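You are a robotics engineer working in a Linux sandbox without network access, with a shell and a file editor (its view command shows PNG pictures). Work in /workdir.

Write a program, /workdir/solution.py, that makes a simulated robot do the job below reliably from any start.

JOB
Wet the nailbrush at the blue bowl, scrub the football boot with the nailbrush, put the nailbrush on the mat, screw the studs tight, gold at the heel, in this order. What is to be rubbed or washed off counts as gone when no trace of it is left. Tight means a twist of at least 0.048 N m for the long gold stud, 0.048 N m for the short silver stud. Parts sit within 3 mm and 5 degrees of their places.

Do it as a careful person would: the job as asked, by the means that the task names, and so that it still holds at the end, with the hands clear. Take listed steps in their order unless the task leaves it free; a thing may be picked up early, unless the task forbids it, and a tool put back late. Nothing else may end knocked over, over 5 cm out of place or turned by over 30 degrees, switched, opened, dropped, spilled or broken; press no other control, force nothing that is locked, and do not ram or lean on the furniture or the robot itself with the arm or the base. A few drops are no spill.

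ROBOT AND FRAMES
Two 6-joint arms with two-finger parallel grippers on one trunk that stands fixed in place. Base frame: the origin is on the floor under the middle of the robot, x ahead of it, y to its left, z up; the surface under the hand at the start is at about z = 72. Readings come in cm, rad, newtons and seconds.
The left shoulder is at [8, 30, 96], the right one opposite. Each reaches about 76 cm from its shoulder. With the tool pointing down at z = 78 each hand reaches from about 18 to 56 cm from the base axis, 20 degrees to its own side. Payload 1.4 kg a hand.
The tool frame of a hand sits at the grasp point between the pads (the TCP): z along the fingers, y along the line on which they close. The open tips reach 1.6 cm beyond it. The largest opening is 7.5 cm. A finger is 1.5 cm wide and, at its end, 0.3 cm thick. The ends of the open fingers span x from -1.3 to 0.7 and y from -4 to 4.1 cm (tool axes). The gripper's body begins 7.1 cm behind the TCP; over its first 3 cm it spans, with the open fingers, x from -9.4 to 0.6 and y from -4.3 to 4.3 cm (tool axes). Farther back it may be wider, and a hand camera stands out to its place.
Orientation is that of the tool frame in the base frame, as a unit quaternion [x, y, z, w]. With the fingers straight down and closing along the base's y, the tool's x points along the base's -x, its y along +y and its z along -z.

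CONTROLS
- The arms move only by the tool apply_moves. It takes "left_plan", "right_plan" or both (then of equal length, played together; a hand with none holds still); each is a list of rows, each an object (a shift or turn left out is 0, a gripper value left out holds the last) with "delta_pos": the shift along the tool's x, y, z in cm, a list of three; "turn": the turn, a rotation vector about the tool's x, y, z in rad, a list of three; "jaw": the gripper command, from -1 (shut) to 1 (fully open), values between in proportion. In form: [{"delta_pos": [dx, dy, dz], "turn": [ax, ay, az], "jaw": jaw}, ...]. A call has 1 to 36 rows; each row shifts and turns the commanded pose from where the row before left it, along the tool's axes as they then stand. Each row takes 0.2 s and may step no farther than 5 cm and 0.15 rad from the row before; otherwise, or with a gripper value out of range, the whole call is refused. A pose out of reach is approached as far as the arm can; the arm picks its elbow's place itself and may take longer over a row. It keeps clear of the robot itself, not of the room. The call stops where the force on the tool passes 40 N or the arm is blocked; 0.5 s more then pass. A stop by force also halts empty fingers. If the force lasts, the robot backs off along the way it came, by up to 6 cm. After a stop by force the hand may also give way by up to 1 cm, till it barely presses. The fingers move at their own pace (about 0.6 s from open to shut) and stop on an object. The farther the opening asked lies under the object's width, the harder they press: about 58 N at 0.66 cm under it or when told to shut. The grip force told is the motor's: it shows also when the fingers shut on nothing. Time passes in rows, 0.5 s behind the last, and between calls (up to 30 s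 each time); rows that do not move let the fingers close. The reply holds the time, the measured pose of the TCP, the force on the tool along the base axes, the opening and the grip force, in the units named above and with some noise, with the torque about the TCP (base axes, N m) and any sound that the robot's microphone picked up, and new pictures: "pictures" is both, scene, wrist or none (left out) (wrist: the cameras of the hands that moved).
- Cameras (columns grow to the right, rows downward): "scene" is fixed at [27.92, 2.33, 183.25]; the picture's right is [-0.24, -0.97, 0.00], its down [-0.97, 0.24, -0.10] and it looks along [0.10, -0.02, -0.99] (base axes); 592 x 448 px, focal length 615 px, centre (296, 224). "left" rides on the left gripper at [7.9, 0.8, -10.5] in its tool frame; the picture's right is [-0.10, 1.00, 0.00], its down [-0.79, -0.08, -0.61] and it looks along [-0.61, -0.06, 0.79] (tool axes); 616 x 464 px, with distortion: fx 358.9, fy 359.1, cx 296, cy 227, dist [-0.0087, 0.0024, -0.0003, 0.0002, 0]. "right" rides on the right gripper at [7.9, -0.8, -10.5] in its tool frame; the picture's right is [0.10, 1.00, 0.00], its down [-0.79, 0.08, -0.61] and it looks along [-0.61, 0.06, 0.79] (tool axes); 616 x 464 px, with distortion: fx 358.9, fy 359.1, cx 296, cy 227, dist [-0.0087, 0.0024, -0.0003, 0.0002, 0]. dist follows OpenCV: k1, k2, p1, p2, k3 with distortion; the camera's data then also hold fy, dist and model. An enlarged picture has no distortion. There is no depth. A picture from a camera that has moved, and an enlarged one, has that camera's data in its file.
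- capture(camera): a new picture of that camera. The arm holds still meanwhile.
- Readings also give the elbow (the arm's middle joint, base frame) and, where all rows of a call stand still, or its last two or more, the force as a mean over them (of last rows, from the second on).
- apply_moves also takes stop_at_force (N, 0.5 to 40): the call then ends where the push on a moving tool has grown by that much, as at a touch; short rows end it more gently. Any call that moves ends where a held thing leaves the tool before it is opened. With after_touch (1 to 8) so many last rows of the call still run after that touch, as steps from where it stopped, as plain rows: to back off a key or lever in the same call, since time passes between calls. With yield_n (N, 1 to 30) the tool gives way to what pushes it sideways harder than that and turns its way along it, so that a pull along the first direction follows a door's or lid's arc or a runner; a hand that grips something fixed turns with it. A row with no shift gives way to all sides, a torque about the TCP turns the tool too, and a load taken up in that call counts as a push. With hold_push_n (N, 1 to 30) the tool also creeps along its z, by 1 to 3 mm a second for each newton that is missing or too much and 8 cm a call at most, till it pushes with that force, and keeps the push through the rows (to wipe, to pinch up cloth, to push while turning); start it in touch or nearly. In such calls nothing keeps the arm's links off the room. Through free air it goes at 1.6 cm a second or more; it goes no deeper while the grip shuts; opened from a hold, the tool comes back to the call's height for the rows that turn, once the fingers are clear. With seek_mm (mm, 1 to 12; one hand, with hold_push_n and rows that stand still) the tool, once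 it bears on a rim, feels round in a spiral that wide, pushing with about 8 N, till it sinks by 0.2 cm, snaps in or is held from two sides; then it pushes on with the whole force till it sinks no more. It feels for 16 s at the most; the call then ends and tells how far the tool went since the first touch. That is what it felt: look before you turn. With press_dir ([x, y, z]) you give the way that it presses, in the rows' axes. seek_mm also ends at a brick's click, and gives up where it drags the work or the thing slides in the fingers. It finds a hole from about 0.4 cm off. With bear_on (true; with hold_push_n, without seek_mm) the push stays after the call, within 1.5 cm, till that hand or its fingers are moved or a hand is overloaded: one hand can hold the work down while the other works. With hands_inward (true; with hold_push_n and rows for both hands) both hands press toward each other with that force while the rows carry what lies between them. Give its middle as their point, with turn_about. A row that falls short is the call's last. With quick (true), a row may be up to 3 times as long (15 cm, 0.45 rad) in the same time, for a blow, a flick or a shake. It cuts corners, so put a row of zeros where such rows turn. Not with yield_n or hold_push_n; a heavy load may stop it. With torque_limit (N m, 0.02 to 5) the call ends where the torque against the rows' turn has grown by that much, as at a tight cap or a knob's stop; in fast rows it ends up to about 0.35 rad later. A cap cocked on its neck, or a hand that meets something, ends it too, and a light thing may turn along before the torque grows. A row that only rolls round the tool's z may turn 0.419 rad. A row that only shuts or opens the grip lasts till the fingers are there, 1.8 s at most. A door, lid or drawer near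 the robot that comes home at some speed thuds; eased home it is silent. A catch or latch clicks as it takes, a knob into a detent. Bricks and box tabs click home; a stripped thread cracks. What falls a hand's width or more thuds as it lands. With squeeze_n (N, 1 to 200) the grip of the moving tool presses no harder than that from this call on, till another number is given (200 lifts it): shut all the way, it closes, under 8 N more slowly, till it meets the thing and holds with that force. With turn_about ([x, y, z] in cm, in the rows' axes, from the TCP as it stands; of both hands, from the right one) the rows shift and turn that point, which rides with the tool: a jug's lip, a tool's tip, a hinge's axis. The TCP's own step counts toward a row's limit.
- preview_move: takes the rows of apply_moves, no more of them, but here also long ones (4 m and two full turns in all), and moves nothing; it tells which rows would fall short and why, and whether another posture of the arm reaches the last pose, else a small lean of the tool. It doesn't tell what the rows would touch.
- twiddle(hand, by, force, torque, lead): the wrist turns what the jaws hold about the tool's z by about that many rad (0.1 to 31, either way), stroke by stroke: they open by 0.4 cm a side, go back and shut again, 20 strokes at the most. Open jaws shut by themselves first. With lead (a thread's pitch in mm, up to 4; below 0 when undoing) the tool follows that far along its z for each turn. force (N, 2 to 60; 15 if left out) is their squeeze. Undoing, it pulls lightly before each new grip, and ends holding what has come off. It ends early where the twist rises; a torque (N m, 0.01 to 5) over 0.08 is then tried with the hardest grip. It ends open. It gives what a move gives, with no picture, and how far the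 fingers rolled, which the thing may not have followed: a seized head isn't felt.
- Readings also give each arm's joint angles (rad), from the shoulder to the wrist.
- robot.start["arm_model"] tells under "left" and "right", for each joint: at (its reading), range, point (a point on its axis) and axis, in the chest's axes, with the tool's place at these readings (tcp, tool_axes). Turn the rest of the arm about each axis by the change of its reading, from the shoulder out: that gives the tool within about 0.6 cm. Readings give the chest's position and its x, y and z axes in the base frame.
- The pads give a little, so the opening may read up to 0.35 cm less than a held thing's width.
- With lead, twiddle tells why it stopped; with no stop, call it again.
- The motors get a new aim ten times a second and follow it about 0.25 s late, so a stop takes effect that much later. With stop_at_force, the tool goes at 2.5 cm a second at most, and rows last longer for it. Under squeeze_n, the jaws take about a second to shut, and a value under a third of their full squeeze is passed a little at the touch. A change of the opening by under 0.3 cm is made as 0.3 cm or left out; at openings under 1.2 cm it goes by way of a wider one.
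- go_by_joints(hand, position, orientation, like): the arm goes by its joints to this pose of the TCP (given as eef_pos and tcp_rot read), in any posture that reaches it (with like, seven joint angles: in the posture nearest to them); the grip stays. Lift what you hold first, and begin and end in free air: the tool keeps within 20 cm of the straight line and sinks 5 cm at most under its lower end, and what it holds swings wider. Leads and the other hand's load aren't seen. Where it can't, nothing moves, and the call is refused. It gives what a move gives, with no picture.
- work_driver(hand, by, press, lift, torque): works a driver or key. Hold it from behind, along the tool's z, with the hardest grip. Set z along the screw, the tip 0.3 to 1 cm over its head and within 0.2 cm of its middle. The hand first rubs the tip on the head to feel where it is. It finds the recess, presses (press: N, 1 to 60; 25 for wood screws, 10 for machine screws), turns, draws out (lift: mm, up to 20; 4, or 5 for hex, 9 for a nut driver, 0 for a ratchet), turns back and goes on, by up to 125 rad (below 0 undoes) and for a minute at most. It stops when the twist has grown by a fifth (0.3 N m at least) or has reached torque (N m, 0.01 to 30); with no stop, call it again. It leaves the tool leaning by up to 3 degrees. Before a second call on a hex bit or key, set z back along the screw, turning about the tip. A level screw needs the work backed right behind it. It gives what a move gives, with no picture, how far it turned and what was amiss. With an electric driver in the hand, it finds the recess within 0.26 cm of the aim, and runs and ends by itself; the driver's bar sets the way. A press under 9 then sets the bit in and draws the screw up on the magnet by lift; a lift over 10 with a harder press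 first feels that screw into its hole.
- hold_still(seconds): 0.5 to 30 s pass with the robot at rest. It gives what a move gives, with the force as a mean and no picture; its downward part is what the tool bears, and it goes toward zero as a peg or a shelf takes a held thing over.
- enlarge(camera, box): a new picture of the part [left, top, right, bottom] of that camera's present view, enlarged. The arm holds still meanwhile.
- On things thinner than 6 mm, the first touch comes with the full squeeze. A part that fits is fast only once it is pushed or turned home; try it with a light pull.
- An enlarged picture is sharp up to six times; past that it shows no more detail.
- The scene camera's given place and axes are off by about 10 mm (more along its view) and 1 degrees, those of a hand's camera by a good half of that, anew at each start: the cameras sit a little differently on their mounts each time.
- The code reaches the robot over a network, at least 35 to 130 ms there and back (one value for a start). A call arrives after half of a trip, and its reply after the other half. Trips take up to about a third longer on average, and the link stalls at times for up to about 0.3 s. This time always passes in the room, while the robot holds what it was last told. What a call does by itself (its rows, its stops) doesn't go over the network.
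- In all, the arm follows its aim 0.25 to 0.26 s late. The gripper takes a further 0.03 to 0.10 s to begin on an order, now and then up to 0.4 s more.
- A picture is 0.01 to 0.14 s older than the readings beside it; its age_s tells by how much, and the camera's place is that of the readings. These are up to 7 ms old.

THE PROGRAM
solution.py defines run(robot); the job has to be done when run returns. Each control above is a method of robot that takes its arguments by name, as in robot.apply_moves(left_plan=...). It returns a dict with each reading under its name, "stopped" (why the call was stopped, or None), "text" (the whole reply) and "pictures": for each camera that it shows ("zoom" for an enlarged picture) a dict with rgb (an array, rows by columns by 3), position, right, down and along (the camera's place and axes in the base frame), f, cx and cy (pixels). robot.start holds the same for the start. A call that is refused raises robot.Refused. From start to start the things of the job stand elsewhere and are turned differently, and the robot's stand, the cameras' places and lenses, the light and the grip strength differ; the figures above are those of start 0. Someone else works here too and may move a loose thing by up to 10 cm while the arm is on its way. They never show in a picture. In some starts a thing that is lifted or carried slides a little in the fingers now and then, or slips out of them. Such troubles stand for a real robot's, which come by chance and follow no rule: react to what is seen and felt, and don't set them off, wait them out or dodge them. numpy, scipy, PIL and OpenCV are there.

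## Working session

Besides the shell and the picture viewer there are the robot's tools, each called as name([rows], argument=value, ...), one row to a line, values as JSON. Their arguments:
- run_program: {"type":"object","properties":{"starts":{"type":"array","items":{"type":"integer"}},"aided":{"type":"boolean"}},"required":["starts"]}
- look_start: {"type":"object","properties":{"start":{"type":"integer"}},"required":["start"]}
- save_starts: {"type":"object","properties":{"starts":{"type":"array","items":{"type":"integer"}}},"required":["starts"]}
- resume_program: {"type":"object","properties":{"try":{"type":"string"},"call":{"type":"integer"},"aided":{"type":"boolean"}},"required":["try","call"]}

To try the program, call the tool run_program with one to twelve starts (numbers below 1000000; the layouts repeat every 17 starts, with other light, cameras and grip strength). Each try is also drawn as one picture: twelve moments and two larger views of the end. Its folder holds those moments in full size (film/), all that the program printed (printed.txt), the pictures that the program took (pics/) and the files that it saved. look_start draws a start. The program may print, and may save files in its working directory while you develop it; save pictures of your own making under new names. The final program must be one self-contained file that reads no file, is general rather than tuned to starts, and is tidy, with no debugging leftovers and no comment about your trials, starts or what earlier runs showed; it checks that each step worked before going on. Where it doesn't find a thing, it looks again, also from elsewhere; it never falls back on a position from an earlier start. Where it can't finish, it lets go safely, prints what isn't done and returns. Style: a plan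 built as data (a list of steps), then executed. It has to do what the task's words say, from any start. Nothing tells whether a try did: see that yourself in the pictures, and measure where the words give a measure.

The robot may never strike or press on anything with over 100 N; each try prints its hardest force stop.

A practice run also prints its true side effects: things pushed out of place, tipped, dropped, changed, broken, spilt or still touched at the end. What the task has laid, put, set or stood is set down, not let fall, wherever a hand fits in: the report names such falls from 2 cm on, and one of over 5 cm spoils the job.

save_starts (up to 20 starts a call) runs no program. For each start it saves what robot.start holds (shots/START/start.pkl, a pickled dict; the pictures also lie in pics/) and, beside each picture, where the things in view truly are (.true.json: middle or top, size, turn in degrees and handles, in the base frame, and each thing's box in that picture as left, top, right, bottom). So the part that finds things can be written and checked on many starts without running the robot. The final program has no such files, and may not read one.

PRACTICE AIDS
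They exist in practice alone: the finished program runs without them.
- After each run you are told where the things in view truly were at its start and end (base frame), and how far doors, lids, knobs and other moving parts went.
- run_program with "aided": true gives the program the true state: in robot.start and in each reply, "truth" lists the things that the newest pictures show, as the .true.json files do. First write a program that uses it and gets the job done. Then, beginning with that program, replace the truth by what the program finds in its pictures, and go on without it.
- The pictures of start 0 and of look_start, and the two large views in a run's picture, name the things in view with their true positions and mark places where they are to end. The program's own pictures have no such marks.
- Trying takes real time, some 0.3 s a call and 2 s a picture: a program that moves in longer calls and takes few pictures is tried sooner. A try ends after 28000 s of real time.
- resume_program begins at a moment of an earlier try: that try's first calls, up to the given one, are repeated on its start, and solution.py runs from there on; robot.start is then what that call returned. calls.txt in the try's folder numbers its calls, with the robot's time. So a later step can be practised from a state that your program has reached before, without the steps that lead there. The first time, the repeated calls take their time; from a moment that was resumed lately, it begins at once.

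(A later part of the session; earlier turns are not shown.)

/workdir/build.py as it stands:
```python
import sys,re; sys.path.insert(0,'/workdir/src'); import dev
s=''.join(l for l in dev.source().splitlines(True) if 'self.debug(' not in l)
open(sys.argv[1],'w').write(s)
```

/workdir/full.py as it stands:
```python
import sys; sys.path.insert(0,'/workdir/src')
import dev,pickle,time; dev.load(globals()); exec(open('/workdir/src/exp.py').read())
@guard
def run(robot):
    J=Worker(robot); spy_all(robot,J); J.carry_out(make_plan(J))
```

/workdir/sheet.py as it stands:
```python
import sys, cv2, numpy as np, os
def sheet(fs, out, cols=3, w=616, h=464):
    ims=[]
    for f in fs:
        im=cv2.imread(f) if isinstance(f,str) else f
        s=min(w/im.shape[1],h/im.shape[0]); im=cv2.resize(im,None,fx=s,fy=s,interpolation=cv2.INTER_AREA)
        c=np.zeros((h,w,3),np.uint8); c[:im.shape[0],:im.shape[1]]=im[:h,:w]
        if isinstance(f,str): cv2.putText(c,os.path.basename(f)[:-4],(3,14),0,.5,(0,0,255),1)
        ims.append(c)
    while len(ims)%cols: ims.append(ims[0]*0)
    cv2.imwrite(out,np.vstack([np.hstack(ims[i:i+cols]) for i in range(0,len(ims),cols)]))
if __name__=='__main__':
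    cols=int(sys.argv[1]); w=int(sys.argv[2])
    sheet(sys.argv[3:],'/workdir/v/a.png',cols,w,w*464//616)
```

```bash
cd /workdir; sed -n 36,215p src/p5_space.py; sed -n 218,300p <(cat build.py full.py src/exp.py); cat src/ed.py src/off.py src/dev.py
```

```text
        self.arms = arms
        self.boot = self.bowl = self.brush = self.mat = None
        self.studs, self.searched = [], False

    @property
    def table(self):
        return self.boot.p[2] + TABLE if self.boot else TABLE_HEIGHT

    def ground(self, points):
        """Height of what lies under points: the sole (if they are above it), the rack, the board or the table."""
        x, y, z = np.moveaxis(self.boot.local(points), -1, 0)
        return self.boot.p[2] + np.select([(sole_distance(x, y) < 0) & (z > -2), (abs(x + 12.5) < 1.25) & (abs(y) < 14),
                                           (abs(x + 5) < 13) & (abs(y) < 22)], [0, RACK, BOARD], TABLE)

    def solids(self, skip=None):
        """What may hide a stud from a camera."""
        pose = self.boot.p, self.boot.R
        return [block(pose, (-13.75, -14, TABLE), (-11.25, 14, RACK - 0.1)), block(pose, (-18, -22, TABLE), (8, 22, BOARD - 0.3)),
                block(pose, (-4.8, -13.6, -9), (4.8, 13.6, -0.4))] + [stud.solid() for stud in self.studs if stud is not skip]

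    def screens(self):
        """What may hide the brush from a camera: the boot and the bowl's wall."""
        wall = [block((self.bowl.p, R), (6.2, -1.8, -BOWL_HEIGHT), (6.85, 1.8, 0)) for R in spin(UP, np.arange(12) * 30 * DEG)]
        return self.solids()[2:] + wall

    def distance(self, points, skip=()):
        if self.boot is None:
            return np.minimum(points[..., 2] - TABLE_HEIGHT - 16, 62 - points[..., 0])
        local = self.boot.local(points)
        gaps = [local[..., 2] - TABLE, box_distance(local, (-18, -22, TABLE), (8, 22, BOARD)),
                box_distance(local, (-13.75, -14, TABLE), (-11.25, 14, RACK)),
                box_distance(local, (20, -99, TABLE), (99, 99, 14)),
                box_distance(np.stack([sole_distance(local[..., 0], local[..., 1]), local[..., 2]], -1), (-99, -99), (0, 0)),
                box_distance(local, (-4, -11, TABLE), (4, 11, BOARD - 0.3)) - 1.5]
        if not self.searched:
            gaps.append(box_distance(local, *STUD_AREA))
        for stud in self.studs:
            if stud not in skip:
                x, y, z = np.moveaxis((points - stud.p) @ stud.R, -1, 0)
                height = CONES[stud.kind][2]
                gaps.append(box_distance(np.stack([np.hypot(x, y) - np.interp(z, [0.8, height], [1.0, 0.6]), z], -1),
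                                         (-9, -0.2), (0, height)))
        if self.bowl and self.bowl not in skip:
            x, y, z = np.moveaxis(points - self.bowl.p, -1, 0)
            gaps.append(box_distance(np.stack([np.hypot(x, y), z], -1), (6.25, -9), (6.95, 0)))
        if self.brush and self.brush not in skip:
            gaps.append(box_distance((points - self.brush.p) @ self.brush.R, -BRUSH * [0.5, 0.5, 1], BRUSH * [0.5, 0.5, 0]))
        return np.min(gaps, 0)

    def clearance(self, arm, q, opening=None, load=None, skip=(), solids=()):
        """Smallest gap between the things and an arm with a load (a body in the tool frame), per posture."""
        spheres = hand_spheres(arm.opening if opening is None else opening, arm.mount[0][1])
        spheres = np.vstack([spheres, load.spheres()]) if load else spheres
        p, R, joints, axes = arm.chain.forward(np.nan_to_num(q) + arm.error[:6])
        hand = p[:, None] + spheres[:, :3] @ np.swapaxes(R, 1, 2)
        motor = joints[:, 4] + 2.5 * axes[:, 4] * np.sign(((joints[:, 4] - joints[:, 5]) * axes[:, 4]).sum(1, keepdims=True))
        links = np.stack([motor, joints[:, 4], joints[:, 3], (2 * joints[:, 3] + joints[:, 2]) / 3], 1)
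        points, radii = np.concatenate([hand, links], 1), np.r_[spheres[:, 3], 5.0, 5.5, 5.0, 4.0]
        gaps = self.distance(points + arm.error[6:9], skip) - radii
        if solids:
            gaps = np.minimum(gaps, solid_distance(points + arm.error[6:9], solids) - radii)
        points, radii = points[:, radii > 0.7], radii[radii > 0.7]
        upper = joints[:, 2:3] - joints[:, 1:2]
        part = np.clip(((points - joints[:, 1:2]) * upper).sum(-1, keepdims=True) / (upper ** 2).sum(-1, keepdims=True), -0.3, 0.7)
        own = np.minimum(box_distance(points, *TRUNK) - np.maximum(radii + 1.0, 5.4),
                         np.linalg.norm(points - joints[:, 1:2] - part * upper, axis=-1) - 6.5 - radii)
        return np.minimum(gaps.min(1), own.min(1))

    def overhang(self, arm, q):
        """How far beyond the table a loaded hand is."""
        return box_distance(self.boot.local(arm.pose_at(q)[0]), *TABLE_AREA).clip(0) if arm.held else np.zeros(len(q))

    def room(self, arm, poses, opening=None, skip=()):
        """Ease of poses: the gap (cm) to the things, or 20 times the joints' margin (rad) if that is less."""
        q = arm.joints(*stack(poses))
        room = 20 * (arm.chain.margin(q) - 0.02)
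        reached = room > 0
        if reached.any():
            room[reached] = np.minimum(room[reached], self.clearance(arm, q[reached], opening, skip=skip))
        return np.where(reached, room, -9.0)

    def get_free(self, arm):
        """After a stop: move a little the way that gains most room, and get in step with the robot again."""
        p, R = arm.pose()
        inward = unit((arm.base - p) * [1, 1, 0])
        ways = [between((p, R), (p + 3 * unit(way), R), 1.1)
                for way in (UP, UP + 0.5 * inward, UP - 0.5 * inward, UP - R[:, 2], -R[:, 2], UP + 2 * inward, inward)]
        q = arm.joints(*stack(sum(ways, [])))
        room = np.where(arm.chain.margin(q) > -0.02, np.minimum(self.clearance(arm, q, None, arm.held), 0.5), -9).reshape(len(ways), -1)
        if room.min(1).max() > -9:
            arm.follow(ways[(room.min(1) + room[:, -1] - 0.03 * np.arange(len(ways))).argmax()])
        arm.resync()

    def travel(self, arm, pose, skip=()):
        """Take an arm through free air to a pose."""
        goal = arm.joints(*pose)
        if not arm.chain.margin(goal) > -0.02:
            raise Trouble(f"the {arm.side} arm cannot reach there")
        for _ in range(2):
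            aims = arm.aims(Route(self, arm, goal, skip).plan())
            arm.send(aims + aims[-1:] * 2)
            if np.linalg.norm(arm.pose()[0] - pose[0]) < 1.5:
                return
            arm.resync()
        arm.astray = True
        raise Trouble(f"the {arm.side} arm did not get there")

    def lookouts(self, arm, points, distances, steep=0.5):
        """Postures in free air for looking down at points; the camera's places; which points each one shows."""
        target, (place, axes) = points.mean(0), arm.camera()
        for rolls in ((0,), (0, -0.7, 0.7, -1.4, 1.4)):
            grid = np.array(list(itertools.product(np.arange(-1.2, 1.21, 0.2), np.arange(-0.3, 1.0, 0.15), distances, rolls,
                                                   (-0.5, 0, 0.5) if arm.held else (0,), np.arange(-0.45, 0.2, 0.12), [1])))
            R = attitude(heading(target - arm.base) + grid[:, 0], grid[:, 1])
            ray = (R @ axes @ unit(grid[:, 4:])[..., None])[..., 0]
            R = from_vector(ray * grid[:, 3:4]) @ R
            eyes = target - grid[:, 2:3] * ray
            q = arm.joints(eyes - R @ place, R)
            good = arm.chain.margin(q) > 0.06
            good[good] = (self.clearance(arm, q[good], load=arm.held) > 3.5) & (self.overhang(arm, q[good]) == 0)
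            if arm.held or (-ray[good, 2] > steep + 0.05).sum() > 30:
                break
        if not good.any():
            raise Trouble(f"the {arm.side} hand has no place to look from")
        good &= -ray[:, 2] > min(steep, -ray[good, 2].min() - 0.25)
        return q[good], eyes[good], arm.in_view((points - eyes[good, None]) @ R[good] + place)


class Route:
    """A way through free air from where an arm is to a goal posture."""

    WEIGHTS = np.array([2, 2, 1.5, 1, 1, 0.7])

    def __init__(self, scene, arm, goal, skip):
        self.scene, self.arm, self.skip, self.ends = scene, arm, skip, np.array([arm.q, goal])
        other = scene.arms[arm is scene.arms[0]]
        self.solids = other.solids() + ([other.load().solid()] if other.held else [])
        self.places = arm.pose_at(self.ends)[0]
        self.tight = np.minimum(self.gaps(self.ends), 1.5) - 0.25
        self.wanted = 2.0                   # the gap (cm) to be kept from 10 cm beyond the ends on

    def gaps(self, q):
        return self.scene.clearance(self.arm, q, None, self.arm.held, self.skip, self.solids)

    def free(self, q):
        away = np.linalg.norm(self.arm.pose_at(q)[0][:, None] - self.places, axis=2)
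        return self.gaps(q) > np.minimum((self.tight + 0.1 * self.wanted * away).min(1), self.wanted)

    def steps(self, a, b, fine=1.0):
        (p0, p1), (R0, R1) = self.arm.pose_at(np.array([a, b]))
        size = max(np.linalg.norm(p1 - p0) / 3.5, np.linalg.norm(to_vector(R0.T @ R1)) / 0.125, abs(b - a).max() / 0.14)
        n = max(1, int(np.ceil(size * fine)))
        return a + (b - a) * np.arange(1, n + 1)[:, None] / n

    def likely_stops(self):
        """Postures above and behind the ends, and high over the table."""
        arm, stops = self.arm, []
        for p, R in zip(*arm.pose_at(np.vstack([self.ends, self.ends.mean(0)]))):
            inward = unit((arm.base - p) * [1, 1, 0])
            for shift in (4 * UP, 9 * UP, 17 * UP, -5 * R[:, 2], -12 * R[:, 2], 10 * UP + 6 * inward, 20 * UP + 8 * inward):
                stops.append(arm.joints(p + shift, R))
            for radius, height in ((36, 98), (48, 98), (42, 110)):
                stops.append(arm.joints(arm.base * [1, 1, 0] - radius * inward + height * UP, attitude(heading(-inward), 0.6)))
        stops = np.array(stops)
        return list(stops[(arm.chain.margin(stops) > 0.03) & self.free(np.nan_to_num(stops))])

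    def random_stops(self):
        """Postures that join the ends, found by growing a tree of free moves from each of them."""
        chance, trees = np.random.default_rng(0), [[[end]] for end in self.ends]

        def grow(tree, target):
            branch = min(tree, key=lambda branch: np.linalg.norm((branch[-1] - target) * self.WEIGHTS))
            path = self.steps(branch[-1], target, 2.5)
            count = np.r_[self.free(path), False].argmin()
            if count < len(path):
                count = count * 3 // 4
            if count:
                tree.append(branch + [path[count - 1]])
            return count / len(path)

    J.mud_left=mud_left
    def attempt(step,real=J.attempt):
        def action(*a):
            try: return step.action(*a)
            except Exception as e:
                log('TROUBLE' if isinstance(e,Trouble) else 'BUG',repr(e)[:150],['%s:%d'%(f.name,f.lineno) for f in traceback.extract_tb(e.__traceback__) if 'exp' not in f.filename and '<str' not in f.filename]); raise
        n=TR.get('n'); ok=real(step._replace(action=action))
        if TR.get('n')!=n:
            TR['k']=TR.get('k',0)+1; log('DONE' if ok else 'FAILED',step.goal,'t',TR['clock'],'cpu %.0f'%time.process_time()); freeze(J,'state%02d.pkl'%TR['k'])
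        if 'calib' in step.goal and robot.start.get('truth'):
            b=near(robot.start['truth'],0,'boot')
            if b: TR['off']=np.array([*b['centre'][:2],86.4])-J.scene.boot.p; log('off',-TR['off'])
        return ok
    J.attempt=attempt
import builtins; _print=builtins.print
def print(*a):
    log('PRINT',*a)
    if str(a[0]).startswith(('Not done','The job','EXC')): _print(str(a[0])[:100])
DROPS=[((-13,-34,TABLE),90,7),((-13,-34,TABLE),165,13),('bowl',90,12),('bowl',165,16),('rim',0,12),((-17,-10,BOARD),90,9),
       ((-17,-8,BOARD),165,14),((0,-5,0),90,6),((-5,-6,0),25,6),((8,-19,BOARD),60,10),((-8,-24,TABLE),-90,8),((-12,-8,RACK),0,9)]
def drop_case(J,case):
    arm,sc=J.right,J.scene
    J.locate(arm,'bowl'); J.hold_brush(arm,'dip'); J.park(J.left)
    where,roll,h=DROPS[case]
    p=sc.bowl.p-5*UP+(where=='rim')*np.array([-4.,0,0]) if isinstance(where,str) else sc.boot.world(where)
    for up in (0,2,4,7,10):
        B=[Brush(p+(h+up)*UP,spin(UP,y*DEG)@spin((0,1,0),t*DEG)@spin((1,0,0),s*roll*DEG)) for y in range(-180,180,15) for t in (0,15,30) for s in (1,-1)]
        P=[arm.held.holder(b) for b in B]; room=sc.room(arm,P,7.5); 
        for i in np.argsort(-np.minimum(room,2)+.01*np.arange(len(room))%6/6)[:6]:
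            if room[i]>.8:
                try: sc.travel(arm,P[i])
                except Trouble as e: log('drop travel',e); J.recover(); continue
                log('DROP',case,up,B[i].p,B[i].tilt/DEG); arm.jaw=1.0
                try: arm.send([arm.aim]*8)
                except Stopped: arm.back_off()
                return
    raise RuntimeError('no drop')
def sub(f,a,b):
    s=open(f).read(); assert s.count(a)==1,(f,a,s.count(a)); open(f,'w').write(s.replace(a,b))
def cut(f,a,b,new):
    s=open(f).read(); assert s.count(a)==1,(f,a,s.count(a)); i=s.index(a); j=s.index(b,i) if b else len(s); open(f,'w').write(s[:i]+new+s[j:])
C,A,B,D,S,T,W,F,P=['/workdir/src/'+n+'.py' for n in('p1_core','p2_arm','p3_boot','p4_stud','p5_space','p6_things','p7_wash','p8_fit','p9_plan')]
L='/workdir/src/p7_look.py'
import sys; sys.path.insert(0,'/workdir/src'); sys.path.insert(0,'/workdir')
import dev,pickle,json,glob,time; dev.load(globals())
from PIL import Image
from sheet import sheet
def pic(f):
    d=json.load(open(f[:-4]+'.json')); d['rgb']=np.array(Image.open(f).convert('RGB')); return d
def show(ims,cols=4,w=None,out='/workdir/v/a.png'):
    ims=[np.dstack([i]*3) if i.ndim==2 else i for i in ims]
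    if w: ims=[cv2.resize(i,(w,w*i.shape[0]//i.shape[1]),interpolation=cv2.INTER_AREA) for i in ims]
    H=max(i.shape[0] for i in ims); W=max(i.shape[1] for i in ims)
    ims=[np.pad(i,((0,H-i.shape[0]),(0,W-i.shape[1]),(0,0))) for i in ims]
    while len(ims)%cols: ims.append(0*ims[0])
    Image.fromarray(np.vstack([np.hstack(ims[i:i+cols]) for i in range(0,len(ims),cols)]).astype(np.uint8)).save(out)
def draw(view,stud,sk=None,crop=1.7,size=380):
    P,A,L=stud.edges(view.p)
    if sk is not None: k=sk.visible(P); P,A=P[k],A[k]
    c=view.pixels(stud.middle); s=view.scale(stud.middle)*crop; z=size/2/s
    M=np.array([[z,0,size/2-z*c[0]],[0,z,size/2-z*c[1]]])
    im=cv2.warpAffine((255*(view.rgb/255)**.7).astype(np.uint8),M,(size,size),flags=cv2.INTER_CUBIC)
    for a,b in zip(view.pixels(P-.03*A),view.pixels(P+.03*A)):
        cv2.line(im,tuple(((M@[*a,1])*16).astype(int)),tuple(((M@[*b,1])*16).astype(int)),(255,0,255),1,cv2.LINE_AA,4)
    cv2.putText(im,'%s %.2f t%.0f'%(stud.kind[0],stud.score,stud.tilt/DEG),(2,13),0,.45,(255,0,0),1)
    return im
def data(run):
    out=[]
    with open(run+'/data.pkl','rb') as f:
        while True:
            try: d=pickle.load(f)
            except EOFError: return out
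            v=View.__new__(View); v.solids=hand_solids(d['pose'],d['opening']); v.__dict__.update(d['view']); v.rgb=cv2.imdecode(d.pop('png'),1); d['view']=v
            for k,b in d.items():
                if isinstance(b,dict) and 'score' in b:
                    C=Stud if 'kind' in b else Rings if 'radii' in b else Brush; o=C.__new__(C); o.__dict__.update(b); d[k]=o
            out.append(d)
def offline(n):
    class R: start=pickle.load(open('/workdir/shots/%d/start.pkl'%n,'rb'))
    T=pickle.load(open('/workdir/layouts.pkl','rb'))[n]; get=lambda k:[t for t in T if k in t['name']]
    b=get('boot')[0]['centre']; sc=Scene((Arm(R,'left'),Arm(R,'right'))); sc.boot=Boot([b[0],b[1],86.4],0)
    return sc,*sc.arms,get
def station(n,C):
    sc,L,A,get=offline(n); J=C(L.robot); J.scene=sc; J.left,J.right=L,A
    b=get('brush')[0]; sc.brush=Brush(np.r_[b['centre'][:2],76],spin(UP,b['yaw']*DEG)); sc.bowl=Rings(np.r_[get('bowl')[0]['centre'][:2],77],BOWL_RIM); sc.mat=Body(np.array(get('mat')[0]['top']),spin(UP,np.pi/2))
    return J,get
ln=lambda P:'lean %.0f head %.0f'%(np.arccos(-P[1][2,2])/DEG,wrap(hand_heading(P[1]))/DEG) if P else 'NONE'
"""dev helpers: load parts as one namespace, logging robot wrapper"""
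import glob, os, pickle, time, sys
os.environ.setdefault('OMP_NUM_THREADS','1'); os.environ.setdefault('OPENBLAS_NUM_THREADS','1')
def source():
    return ''.join(open(f).read() for f in sorted(glob.glob('/workdir/src/p[0-9]_*.py')))
def load(g):
    for f in sorted(glob.glob('/workdir/src/p[0-9]_*.py')):
        exec(compile(open(f).read(), f, 'exec'), g)
    g['np'].set_printoptions(linewidth=220, suppress=True, precision=2)
```

```bash
cd /workdir; cat src/p7_wash.py
```

```text
# ---------------------------------------------------------------- washing

PINCH = np.array([0, 0, 0.8])             # the point between the pads that goes to the middle of the brush's back
DIP = 3.5                                 # how far the bristles go below the rim
SOLE_LANES, SOLE_ENDS = (0.0, 1.0, -1.0), (-10.2, 11.7)
SCRUB_FORCE, SCRUB_DRAG = 3.0, 0.4        # N, and the share of it that moves the brush along


def standing_brush(foot, yaw, pitch=0.0):
    R = spin(UP, yaw) @ spin((0, 1, 0), pitch)
    return Brush(foot + BRUSH[2] * R[:, 2], R)


def raised(pose, height, up=UP):
    return pose[0] + height * up, pose[1]


def brush_grips(brush):
    """Tool poses that take a brush from above, each with its drawback: across its back, or from back to bristles."""
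    if abs(brush.R[2, 1]) > abs(brush.axis[2]):
        up, centre, rises = brush.R[:, 1], brush.p - BRUSH[2] / 2 * brush.axis, (0.2, 0.7)
    else:
        up, centre, rises = brush.axis, brush.middle, (-0.15,) if brush.axis[2] > 0 else (0.2, 0.6)
    up = up * np.sign(up[2])
    for end, lean, shift, rise in itertools.product((1, -1), np.arange(-10, 61, 5) * DEG, (0, -1.5, -3, -4), rises):
        along = end * brush.R[:, 0]
        R = np.array([along, np.cross(up, along), up]).T @ attitude(0, lean)
        yield (centre + rise * up + shift * along - R @ PINCH, R), -0.25 * shift + 1.2 * max(0, abs(lean - 0.65) - 0.15) + rise - rises[0]


def squared(held):
    """A brush in the tool's frame as the shut jaws leave it; held across its back, with its x pointing away from the wrist."""
    across = np.array([0, 1.0, 0])
    if abs(held.axis[1]) > 0.7:
        along, axis = unit(held.R[:, 0] * (1 - across)), across * np.sign(held.axis[1])
        return held.placed(held.p * (1 - across) + BRUSH[2] / 2 * axis, np.array([along, np.cross(axis, along), axis]).T)
    axis = unit(held.axis * (1 - across))
    return held.placed(held.p * (1 - across), np.array([np.cross(across, axis), across, axis]).T)


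def usable(held):
    """Whether a brush is held with its bristles free and away from the hand."""
    return held.axis[2] < -0.1


def firm(held):
    """Whether the pads still cover enough of the brush's back."""
    return (PINCH - held.middle) @ held.axis < 0.4


class Washer(Surveyor):
    """Wets the brush, scrubs the sole and puts the brush away."""

    def __init__(self, robot):
        super().__init__(robot)
        self.known = {}

    # -- plans

    def best_setting(self, arm, held, places, lift, opening=BRUSH[1], skip=()):
        """Of some (brush, drawback) pairs the one that an arm reaches with most ease, and that ease."""
        skip = (self.scene.brush, *skip)
        poses = [held.holder(brush) for brush, _ in places]
        room = np.min([self.scene.room(arm, [raised(pose, up) for pose in poses], opening, skip) for up in (-0.3, lift)], 0)
        ease = np.where(room > 0.15, np.minimum(room, 1.2) + 2 - [drawback for _, drawback in places], -1.0)
        return places[ease.argmax()][0], ease.max()

    def dips(self, arm):
        bowl = self.scene.bowl
        for turn, pitch in itertools.product(np.arange(-45, 46, 15) * DEG, np.array([0, -5, -10, 5]) * DEG):
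            brush = standing_brush(bowl.p - DIP * UP, heading(bowl.p - arm.base) + turn, pitch)
            yield brush.placed(brush.p + (bowl.p - brush.middle) * [1, 1, 0], brush.R), 0.2 * abs(turn) + 6 * abs(pitch)

    def stows(self, arm):
        mat = self.scene.mat
        for turn, along in itertools.product(np.arange(-180, 180, 10) * DEG, np.arange(-4, 4.1, 1.0)):
            reach = abs(spin(UP, turn)[:2, :2]) @ BRUSH[:2] / 2 + [abs(along), 0]
            yield (standing_brush(mat.p + along * mat.R[:, 0], heading(mat.R[:, 0]) + turn),
                   0.15 * abs(along) + 0.6 * np.clip(reach + 1.0 - MAT / 2, 0, None).sum())

    def lanes(self, arm, held):
        """The heading at which an arm scrubs the whole sole with most ease, and that ease."""
        boot = self.scene.boot
        ends = boot.world([(x, y, 0) for x in SOLE_LANES[1:] for y in SOLE_ENDS])
        yaws = heading(boot.p - arm.base) + np.arange(-60, 61, 10) * DEG
        poses = [raised(held.holder(standing_brush(end, yaw)), up) for yaw in yaws for end in ends for up in (-0.3, 2.5)]
        room = self.scene.room(arm, poses, BRUSH[1], (self.scene.brush,)).reshape(len(yaws), -1).min(1)
        ease = np.where(room > 0.15, np.minimum(room, 1.2) + 2 - 0.5 * abs(np.sin(yaws - boot.yaw)), -1.0)
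        return yaws[ease.argmax()], ease.max()

    def ease(self, arm, held, use):
        """How well a grip serves a use: one of the arm's own, or (the arm to take over, its uses)."""
        if use == "pass":
            return self.best_pass(arm, held)[0]
        if use == "dip":
            return self.best_setting(arm, held, list(self.dips(arm)), 7)[1]
        if use == "stow":
            return self.best_setting(arm, held, list(self.stows(arm)), 3, 6.0)[1]
        if use == "scrub":
            return self.lanes(arm, held)[1]
        return self.best_setting(arm, held, self.relays(*use), 3, 6.0)[1]

    def best_grip(self, arm, brush, uses):
        """The grip (pose and opening) on a brush that serves some uses best, and how well."""
        grips, best = list(brush_grips(brush)), (None, -1.0)
        for opening in (FULL_OPENING, 5.4):
            room = np.min([self.scene.room(arm, [raised(pose, up) for pose, _ in grips], min(opening, 7.0), (self.scene.brush,))
                           for up in (0, 2, 4)], 0)
            worth = np.where(room > 0.15, np.minimum(room, 1.2) + 2 - [drawback for _, drawback in grips], -1.0)
            for i in np.argsort(-worth):
                if worth[i] <= max(best[1], 0):
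                    break
                held, ease = squared(brush.seen_from(grips[i][0])), worth[i]
                for use in uses if usable(held) else ["pass"]:
                    if ease > best[1]:
                        key = arm.side, use, *np.round(np.r_[held.p, held.axis], 1)
                            self.known[key] = self.ease(arm, held, use)
                        ease = min(ease, self.known[key] - grips[i][1])
                best = max(best, ((grips[i][0], opening), ease), key=lambda b: b[1])
            if best[1] > 0:
                break
        return best

    def best_pass(self, giver, held):
        """How the other hand best takes a brush over in the air: the ease, the brush there, and the brush in that hand."""
        taker, scene, model = self.other(giver), self.scene, standing_brush(np.zeros(3), 0.0)
        giving, spheres = held.holder(model), np.vstack([hand_spheres(width, taker.mount[0][1]) for width in (BRUSH[1], 6.5)])
        solids = hand_solids(giving, BRUSH[1]) + hand_solids(giving, 5.5) + wrist_solids(giving)
        grips = []
        for (p, R), drawback in brush_grips(model):
            gap = min((solid_distance(p + up * UP + spheres[:, :3] @ R.T, solids) - spheres[:, 3]).min() for up in (0, 3))
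            grips += [((p, R), min(gap, 1.2) + 2 - drawback)] if gap > 0.4 else []
        angles = np.arange(-180, 180, 22.5) * DEG
        turns = (spin(UP, angles)[:, None, None] @ spin((0, 1, 0), [-0.5, 0, 0.5])[:, None] @ spin((1, 0, 0), angles)).reshape(-1, 3, 3)
        places = scene.boot.world(list(itertools.product((-15, -7, 1), (-30, -22, -14, -6), (-3, 3, 9))))
        places, turns = np.repeat(places, len(turns), 0), np.tile(turns, (len(places), 1, 1))

        def postures(arm, pose, chosen):
            return arm.joints(places[chosen] + turns[chosen] @ pose[0], turns[chosen] @ pose[1])

        def roomy(arm, poses, chosen):
            for pose in poses:
                chosen = chosen[arm.chain.margin(postures(arm, pose, chosen)) > 0.06]
            return chosen

        best = -1.0, None, None
        reached = roomy(giver, (giving, raised(giving, -6, giving[1][:, 2])), np.arange(len(places)))
        for grip, worth in sorted(grips, key=lambda grip: -grip[1])[:12:2]:
            chosen = roomy(taker, (grip, raised(grip, 4)), reached) if worth > best[0] else []
            if len(chosen):
                chosen = chosen[np.argsort(places[chosen, 2], kind="stable")][::1 + len(chosen) // 200]
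                mine, theirs = postures(giver, giving, chosen), postures(taker, grip, chosen)
                links = giver.chain.forward(mine)[2][:, 2:, None] - taker.chain.forward(theirs)[2][:, None, 2:]
                room = np.min([scene.clearance(giver, mine, 5.5, held, (scene.brush,)) - 2, scene.clearance(taker, theirs, 6.5, None, (scene.brush,)) - 2,
                               np.linalg.norm(links, axis=3).min((1, 2)) - 20], 0)
                margin = np.minimum(giver.chain.margin(mine), taker.chain.margin(theirs))
                ease = np.where(room > 0, worth - 0.04 * (places[chosen, 2] - scene.table - 11) - 3 * np.clip(0.2 - margin, 0, 1), -1.0)
                i = chosen[ease.argmax()]
                best = max(best, (ease.max(), model.carried((places[i], turns[i])), model.seen_from(grip)), key=lambda b: b[0])
        return best

    def relays(self, taker, uses):
        """Places on the sole, or else on the mat, from which an arm can take the brush over for its uses."""
        if (taker, uses) not in self.known:
            scene, places = self.scene, []
            feet = [(scene.boot.world([0, y, 0]), 0.0) for y in (-8, -5)]
            feet += [(scene.mat.p + y * scene.mat.R[:, 0], 0.5) for y in (-3, 0, 3)]
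            for (foot, drawback), yaw in itertools.product(feet, np.arange(-90, 90, 15) * DEG):
                brush = standing_brush(foot, yaw)
                ease = self.best_grip(taker, brush, uses)[1]
                places += [(standing_brush(foot, yaw + end), 3.2 - ease + drawback if ease > 0 else 9) for end in (0, np.pi)]
            self.known[taker, uses] = places
        return self.known[taker, uses]

    # -- handling

    def lost_brush(self, arm):
        """Whether the brush has left a hand; if so, take it to lie below and get the hand out of the way."""
        if not isinstance(arm.held, Brush) or abs(arm.opening - BRUSH[1]) < 0.6:
            return False
        brush, arm.held, self.scene.searched = arm.load(), None, False
        self.scene.brush = standing_brush(np.r_[brush.middle[:2], self.scene.ground(brush.middle)], heading(brush.R[:, 0]))
        arm.set_opening(5.4)
        arm.rise(np.clip(self.scene.brush.p[2] + 6 - arm.pose()[0][2], 0.5, 6))
        return True

    def feel_brush(self, arm):
        """Make sure that the brush is still in the hand, and see how it has turned or slid there; the picture."""
        view = arm.view(self.robot.capture(camera=arm.side)["pictures"][arm.side])
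        if self.lost_brush(arm):
            raise Trouble("the brush left the hand")
        (p, R), guess, closing = arm.pose(), arm.load(), abs(arm.held.R[1]) > 0.7
        silhouettes = [Silhouette(view, guess.middle, radius=12)]
        seen, slid = (fit_brush(guess, silhouettes, np.r_[np.where(closing, 0.02, slide), np.where(closing, 0.1, 0.003)], p + R @ PINCH)
                      for slide in (0.005, 0.3))
        seen = slid if slid.score > seen.score + 0.02 else seen
        self.scene.brush, arm.held = None, squared(seen.seen_from(arm.pose())) if seen.score > 0.5 else arm.held
        return view

    def grasp_brush(self, arm, pose, opening, up=UP):
        """Come down on the brush along a direction, and shut the jaws on it."""
        scene, held = self.scene, self.scene.brush.seen_from(pose)
        arm.set_opening(opening)
        scene.travel(arm, raised(pose, 4, up))
        for height in (0.8, 0):
            if not self.see_brush(arm) or np.linalg.norm(held.holder(scene.brush)[0] - pose[0]) > 2.5:
                raise Trouble("the brush is not where it was")
            arm.line(raised(held.holder(scene.brush), height, up), step=1.2)
        self.see_brush(arm)
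        arm.set_opening(0, rest=6, squeeze_n=60)
        if abs(arm.opening - BRUSH[1]) > 0.6:
            arm.set_opening(opening, rest=4)
            arm.line(raised(arm.pose(), 4, up), step=1.2)
            raise Trouble("the jaws missed the brush")
        arm.held, scene.brush = squared(scene.brush.seen_from(arm.pose())), None

    def take_brush(self, arm, grip):
        self.grasp_brush(arm, *grip)
        arm.rise(3)
        self.feel_brush(arm)

    def pass_brush(self, giver):
        """Have the other hand take a brush that is held the wrong way round."""
        taker, scene = self.other(giver), self.scene
        _, brush, held = self.best_pass(giver, giver.held)
        if brush is None:
            raise Trouble("the brush cannot be passed from hand to hand")
        self.park(taker)
        scene.travel(giver, giver.held.holder(brush))
        giver.relax()
        self.feel_brush(giver)
        scene.brush = giver.load()
        self.grasp_brush(taker, held.holder(scene.brush), 6.5, scene.brush.axis)
        giver.held = None
        giver.set_opening(5.5, rest=4)
        giver.line(raised(giver.pose(), -6, giver.pose()[1][:, 2]), step=1.2)
        self.park(giver)

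    def set_brush(self, arm, place):
        self.scene.travel(arm, raised(arm.held.holder(place), 3))
        self.feel_brush(arm)
        arm.line(raised(arm.held.holder(place), -0.6), step=0.8, rest=2)
        arm.relax()
        brush, arm.held = arm.load(), None
        self.scene.brush = standing_brush(np.r_[brush.foot[:2], place.foot[2]], heading(brush.R[:, 0]))
        arm.set_opening(6.0, rest=3)
        arm.rise(4)
        arm.set_opening(FULL_OPENING)

    def pick_brush(self, choices):
        """Find the brush and take it by the first of some choices that can be had: a hand, and lists of uses for its grip."""
        scene = self.scene

        def choose():
            for hand, wanted in choices:
                grips = [self.best_grip(hand, scene.brush, uses) for uses in wanted]
                grip, ease = grips[0] if grips[0][1] > max(0, grips[-1][1] - 0.6) else grips[-1]
                if ease > 0:
                    return hand, grip
            return (self.left if scene.brush.p[1] > 0 else self.right), None

        looker = self.find_brush(choose()[0])
        if not scene.searched and scene.brush.p[2] < scene.boot.p[2] and box_distance(scene.boot.local(scene.brush.middle), *STUD_AREA) < 5:
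            self.survey()
            looker = None
        hand, grip = choose()
        if hand is not looker:
            self.find_brush(hand)
            hand, grip = choose()
        if grip is None:
            raise Trouble("the brush cannot be taken")
        self.park(self.other(hand))
        self.take_brush(hand, grip)

    def hold_brush(self, arm, use, wish=()):
        """Get the brush into a hand in a grip that serves a use, and if it can be, a further one."""
        other, options, relay = self.other(arm), [(use, *wish), (use,)], [((arm, (use,)),)]
        for _ in range(8):
            holder = arm if arm.held else other if other.held else None
            if holder is None:
                self.pick_brush([(arm, options), (other, relay), (arm, relay)])
                continue
            self.feel_brush(holder)
            if not usable(holder.held):
                self.pass_brush(holder)
                continue
            if holder is arm and firm(arm.held) and self.ease(arm, arm.held, use) > 0:
                return
            choices = [self.best_setting(holder, holder.held, self.relays(arm, uses), 3, 6.0) for uses in options]
            place, ease = choices[0] if choices[0][1] > choices[1][1] - 0.6 else choices[1]
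            if ease <= 0:
                raise Trouble("there is no place to pass the brush on")
            self.park(self.other(holder))
            self.set_brush(holder, place)
        raise Trouble("no grip on the brush will serve")

    # -- steps

    def wet_brush(self):
        arm, scene = self.right, self.scene
        if not self.left.held:
            self.locate(arm, "bowl")
        self.hold_brush(arm, "dip", [(self.left, ("scrub",))])
        self.park(self.left)
        place = self.best_setting(arm, arm.held, list(self.dips(arm)), 7)[0]
        for height in (7.5, 4.5):
            bowl = scene.bowl.p
            scene.travel(arm, raised(arm.held.holder(place), height))
            dry = self.feel_brush(arm)
            dry.solids.append(arm.load().solid())
            if not self.see_bowl(dry, 1.0) or np.linalg.norm(scene.bowl.p - bowl) > 2.5:
                raise Trouble("the bowl is not where it was")
            place = place.placed(place.p + scene.bowl.p - bowl, place.R)
        pose, before = arm.held.holder(place), bristle_tone(dry, arm.load())
        for depth in (0, 0.4):
            arm.line(raised(pose, 4), step=1)
            arm.settle(raised(pose, 4), PINCH, (0.15, 0.15, 0.3), tries=2)
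            arm.line(raised(pose, -depth), step=0.6, rest=12)
            under = scene.bowl.p[2] - arm.load().foot[2] > DIP - 0.3
            arm.line(raised(pose, 4.5), step=0.6, rest=12)
            if bristle_tone(self.feel_brush(arm), arm.load()) < 0.85 * before or (under and depth):
                return
        raise Trouble("the bristles did not get wet")

    def mud_left(self, arm):
        """Area (square cm) of the sole that looks stained from every side; a shadow moves with the hand."""
        boot, grain = self.scene.boot, 0.1
        local = np.stack(np.meshgrid(np.arange(-5.5, 5.5, grain), np.arange(-12, 12.5, grain), [0], indexing="ij"), -1)[:, :, 0]
        bare = (sole_distance(local[..., 0], local[..., 1]) < -1.1) & (np.linalg.norm(local[..., None, :] - SOCKETS, axis=-1).min(-1) > 1.3)
        points, stained, used = boot.world(local), bare.copy(), []
        while len(used) < 4 and stained.sum() > 10:
            doubtful = points[stained][::1 + stained.sum() // 150]
            shown = self.visit(arm, doubtful, (22, 27, 33), used)
            part = doubtful[shown] if shown.any() else doubtful
            view = arm.zoom((part.min(0) + part.max(0)) / 2, 1.4 * np.linalg.norm(np.ptp(part, axis=0)) + 8)
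            seen = view.shows(points.reshape(-1, 3), [arm.load().solid()]).reshape(bare.shape)
            seen = (bare & ndimage.binary_erosion(seen, iterations=7, border_value=1)).astype(np.float32)
            tone = np.log(view.colours(points, grain).mean(-1) + 5)
            tone = cv2.GaussianBlur(tone * seen, (0, 0), 2) / np.maximum(cv2.GaussianBlur(seen, (0, 0), 2), 1e-6)
            clean = cv2.erode(cv2.dilate(tone * seen, np.ones((31, 31))) + 9 * (1 - seen), np.ones((31, 31)))
            stained &= (seen == 0) | (clean - tone > 0.03)
        return stained.sum() * grain ** 2

    def scrub_round(self, arm, force):
        self.hold_brush(arm, "scrub", ["stow"])
        self.park(self.right)
        boot, yaw = self.scene.boot, self.lanes(arm, arm.held)[0]

        def at(x, y, height=0.0):
            return raised(arm.held.holder(standing_brush(boot.world([x, y, 0]), yaw)), height)

        self.scene.travel(arm, at(0, 0, 2.5))
        self.feel_brush(arm)
        if not firm(arm.held):
            raise Trouble("the brush has slid in the fingers")
        arm.resync()
        poses = between(arm.pose(), at(0, 0), 0.8)
        forces = [np.zeros(3)] * len(poses)
        for x, y in [*itertools.product(SOLE_LANES * 3, SOLE_ENDS), (0, 0)]:
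            stroke = between(poses[-1], at(x, y), 2.2)
            forces += [force * (SCRUB_DRAG * unit(stroke[-1][0] - poses[-1][0]) - UP)] * len(stroke)
            poses += stroke
        arm.push(poses + between(poses[-1], at(0, 0, 2.5), 0.9), forces + [np.zeros(3)] * 4, arm.held.foot)
        self.feel_brush(arm)

    def scrub(self):
        """Scrub till no mud shows, and one round more; wet the brush again if the mud stays."""
        arm, force, mud = self.left, SCRUB_FORCE, np.inf
        for _ in range(5):
            self.scrub_round(arm, force)
            before, mud = mud, self.mud_left(arm)
            if mud <= 0.1:
                return self.scrub_round(arm, force)
            if mud > 0.6 * before:
                force = min(1.2 * force, 1.45 * SCRUB_FORCE)
        self.wet_brush()
        raise Trouble("some mud is left")

    def stow_brush(self):
        arm = self.left if self.left.held and self.ease(self.left, self.left.held, "stow") > 2 else self.right
        self.hold_brush(arm, "stow")
        self.locate(arm, "mat")
        self.set_brush(arm, self.best_setting(arm, arm.held, list(self.stows(arm)), 3, 6.0)[0])
        if not self.brush_on_mat(arm):
            raise Trouble("the brush is not on the mat")

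    def brush_on_mat(self, arm):
        self.find_brush(arm)
        brush, mat = self.scene.brush, self.scene.mat
        return rectangle(MAT)(*((brush.spheres()[:, :3] - mat.p) @ mat.R).T[:2]).max() <= 0

    def check_brush(self):
        """See that the brush still lies on the mat, and put it back if it does not."""
        if not (self.left.held or self.right.held):
            self.locate(self.right, "mat")
            if self.brush_on_mat(self.right):
                return
        self.stow_brush()


def bristle_tone(view, brush):
    """Brightness of the bristles at the near end of a held brush, against that of its back."""
    def tone(low, high):
        y, z = np.meshgrid(np.linspace(-1, 1, 60), np.linspace(low, high, 20))
        return np.percentile(view.colours(brush.p + np.stack([0 * y - 4.7, y, z], -1) @ brush.R.T, 0.02)[..., 0], 70)

    return tone(-3.1, -2.4) / tone(-1.3, -0.6)
```

```bash
cd /workdir; ls runs | tail -13; grep -n "seat\|start_thread\|first turn\|pulled\|TROUBLE\|run_down" runs/029_start129/log.txt | cut -c1-190 | sed -n 1,75p
```

```text
028_start118
029_start119
029_start120
029_start121
029_start122
029_start123
029_start124
029_start127
029_start128
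029_start129
029_start131
029_start132
029_start134
85:t370 #195 start_thread 4
87:   seat 47 0.39 [61.95  0.65 86.73] [0.2  0.14 0.33]
89:   seat 49 0.32 [62.1   0.56 86.51] [0.36 0.05 0.11]
91:   seat 51 0.37 [62.19  0.63 86.48] [0.45 0.12 0.08]
92:    first turn 14 -70 t389 at [61.91  0.76 87.13] yaw -69.0 open 1.60 grip 35.0 F [-7.9  1.9 -0.2] M [0.02, 0.21, 0.11]  
93:    pulled t390 at [61.9   0.71 87.15] yaw -69.5 open 1.60 grip 34.5 F [-11.2   2.1  -2.1] M [-0.14, -0.13, 0.02]  
94:    pulled t392 at [61.91  0.73 87.16] yaw -69.4 open 1.60 grip 34.7 F [-8.6  1.6 -0.7] M [0.0, -0.06, 0.02]  
96:t396 #217 run_down 4
194:t775 #418 start_thread 5
196:   seat 72 0.18 [56.51  0.26 86.72] [ 0.23 -0.28  0.32]
197:   seat 73 0.34 [56.65  0.42 87.15] [ 0.38 -0.12  0.75]
199:   seat 75 0.11 [56.81  0.62 87.42] [0.54 0.08 1.02]
201:   seat 77 0.14 [56.7   0.59 87.35] [0.43 0.05 0.95]
202:    first turn 27 -87 t796 at [56.58  0.44 87.42] yaw -86.6 open 1.60 grip 33.8 F [-10.2   1.8  -1. ] M [0.09, 0.1, 0.06]  
203:    pulled t798 at [56.59  0.42 87.45] yaw -86.9 open 1.60 grip 33.7 F [-7.4  1.  -1.3] M [-0.01, -0.17, 0.05]  
204:    pulled t800 at [56.58  0.42 87.44] yaw -87.0 open 1.60 grip 33.7 F [-10.2   1.3  -3. ] M [-0.05, -0.14, 0.05]  
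206:t804 #441 run_down 5
272:TROUBLE Stopped('stopped in row 11 (left hand): the held thing left the tool; the commanded pose is now the measured one') ['screw_in:407', 'run_down:392', 'turn:354', 'follow:208', 'sen
274:t1121 #588 run_down 5
279:TROUBLE Stopped('stopped in row 10 (left hand): the held thing left the tool; the commanded pose is now the measured one') ['screw_in:407', 'run_down:392', 'turn:354', 'follow:208', 'sen
281:t1140 #601 run_down 5
286:TROUBLE Stopped('stopped in row 11 (left hand): the held thing left the tool; the commanded pose is now the measured one') ['screw_in:407', 'run_down:392', 'turn:354', 'follow:208', 'sen
288:t1158 #614 run_down 5
307:t1200 #651 start_thread 2
309:   seat 111 0.40 [62.82  6.19 86.66] [0.23 0.01 0.26]
311:   seat 113 0.34 [62.55  6.18 86.62] [-0.04  0.    0.22]
313:   seat 115 0.33 [62.68  6.24 86.57] [0.09 0.06 0.17]
315:   seat 117 0.31 [62.57  6.22 86.56] [-0.02  0.04  0.16]
317:   seat 119 0.30 [62.84  6.35 86.46] [0.25 0.17 0.06]
319:   seat 121 0.32 [62.62  6.25 86.49] [0.03 0.07 0.09]
320:    first turn 25 -71 t1239 at [62.88  6.25 87.5 ] yaw -70.3 open 1.60 grip 33.9 F [-9.4  1.7 -2.1] M [0.0, 0.1, 0.09]  
321:    pulled t1240 at [62.89  6.25 87.51] yaw -71.0 open 1.60 grip 33.5 F [-11.3   0.3  -3.1] M [-0.03, -0.12, 0.07]  
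322:    pulled t1242 at [62.89  6.24 87.53] yaw -71.2 open 1.60 grip 33.7 F [-10.8   1.7  -2.1] M [0.02, -0.16, 0.05]  
324:t1246 #695 run_down 2
429:t1670 #927 start_thread 3
431:   seat 149 0.41 [56.71  6.38 86.59] [0.39 0.17 0.19]
433:   seat 151 0.33 [56.63  6.32 86.46] [0.31 0.12 0.06]
435:   seat 153 0.36 [56.59  6.32 86.5 ] [0.27 0.12 0.1 ]
436:    first turn 36 -86 t1691 at [56.69  6.17 87.16] yaw -85.4 open 1.84 grip 30.7 F [-8.9  0.6 -1.4] M [0.11, 0.18, 0.02]  
437:    pulled t1693 at [56.68  6.14 87.18] yaw -86.0 open 1.84 grip 30.5 F [-11.1   1.2  -3.2] M [-0.04, -0.22, 0.01]  
438:    pulled t1694 at [56.68  6.14 87.21] yaw -86.0 open 1.84 grip 30.6 F [-10.3   0.8  -3.3] M [-0.02, -0.21, -0.01]  
440:t1699 #949 run_down 3
506:t2006 #1085 start_thread 0
509:   seat 171 0.41 [61.67 18.8  86.43] [0.34 0.16 0.03]
511:   seat 173 0.38 [61.58 18.78 86.46] [0.25 0.15 0.06]
513:   seat 175 0.31 [61.55 18.77 86.48] [0.22 0.14 0.08]
515:   seat 177 0.31 [61.56 18.86 86.43] [0.23 0.23 0.03]
517:   seat 179 0.33 [61.58 18.84 86.44] [0.25 0.2  0.04]
519:   seat 181 0.38 [61.59 18.87 86.48] [0.26 0.24 0.08]
520:    first turn 49 -71 t2044 at [61.65 18.68 87.31] yaw -70.7 open 1.60 grip 33.4 F [-9.5 -0.1 -1.8] M [0.05, 0.22, 0.03]  
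521:    pulled t2046 at [61.66 18.67 87.36] yaw -71.3 open 1.60 grip 33.0 F [-8.1 -1.4 -2.3] M [0.0, -0.12, 0.07]  
522:    pulled t2047 at [61.69 18.67 87.4 ] yaw -71.5 open 1.60 grip 33.9 F [-10.5  -0.1  -3.6] M [-0.02, -0.11, 0.01]  
524:t2052 #1126 run_down 0
604:t2419 #1304 start_thread 1
606:   seat 207 0.46 [57.53 19.03 86.5 ] [0.28 0.37 0.1 ]
608:   seat 209 0.32 [57.45 18.88 86.51] [0.2  0.23 0.11]
609:    first turn 49 -73 t2433 at [57.44 18.82 87.37] yaw -72.6 open 1.60 grip 30.4 F [-7.4 -1.4 -0.8] M [0.01, 0.18, 0.08]  
610:    pulled t2435 at [57.41 18.79 87.39] yaw -73.1 open 1.60 grip 30.5 F [-6.2 -1.4 -7.5] M [-0.06, -0.07, 0.03]  
611:    pulled t2436 at [57.41 18.77 87.42] yaw -73.1 open 1.60 grip 30.5 F [-3.6 -2.1 -7.8] M [-0.06, -0.05, 0.0]  
613:t2441 #1320 run_down 1
```

```bash
cd /workdir/runs/029_start129; python3 /workdir/sheet.py 2 600 fit072.jpg fit073.jpg fit075.jpg fit077.jpg
```

```text
(no output)
```

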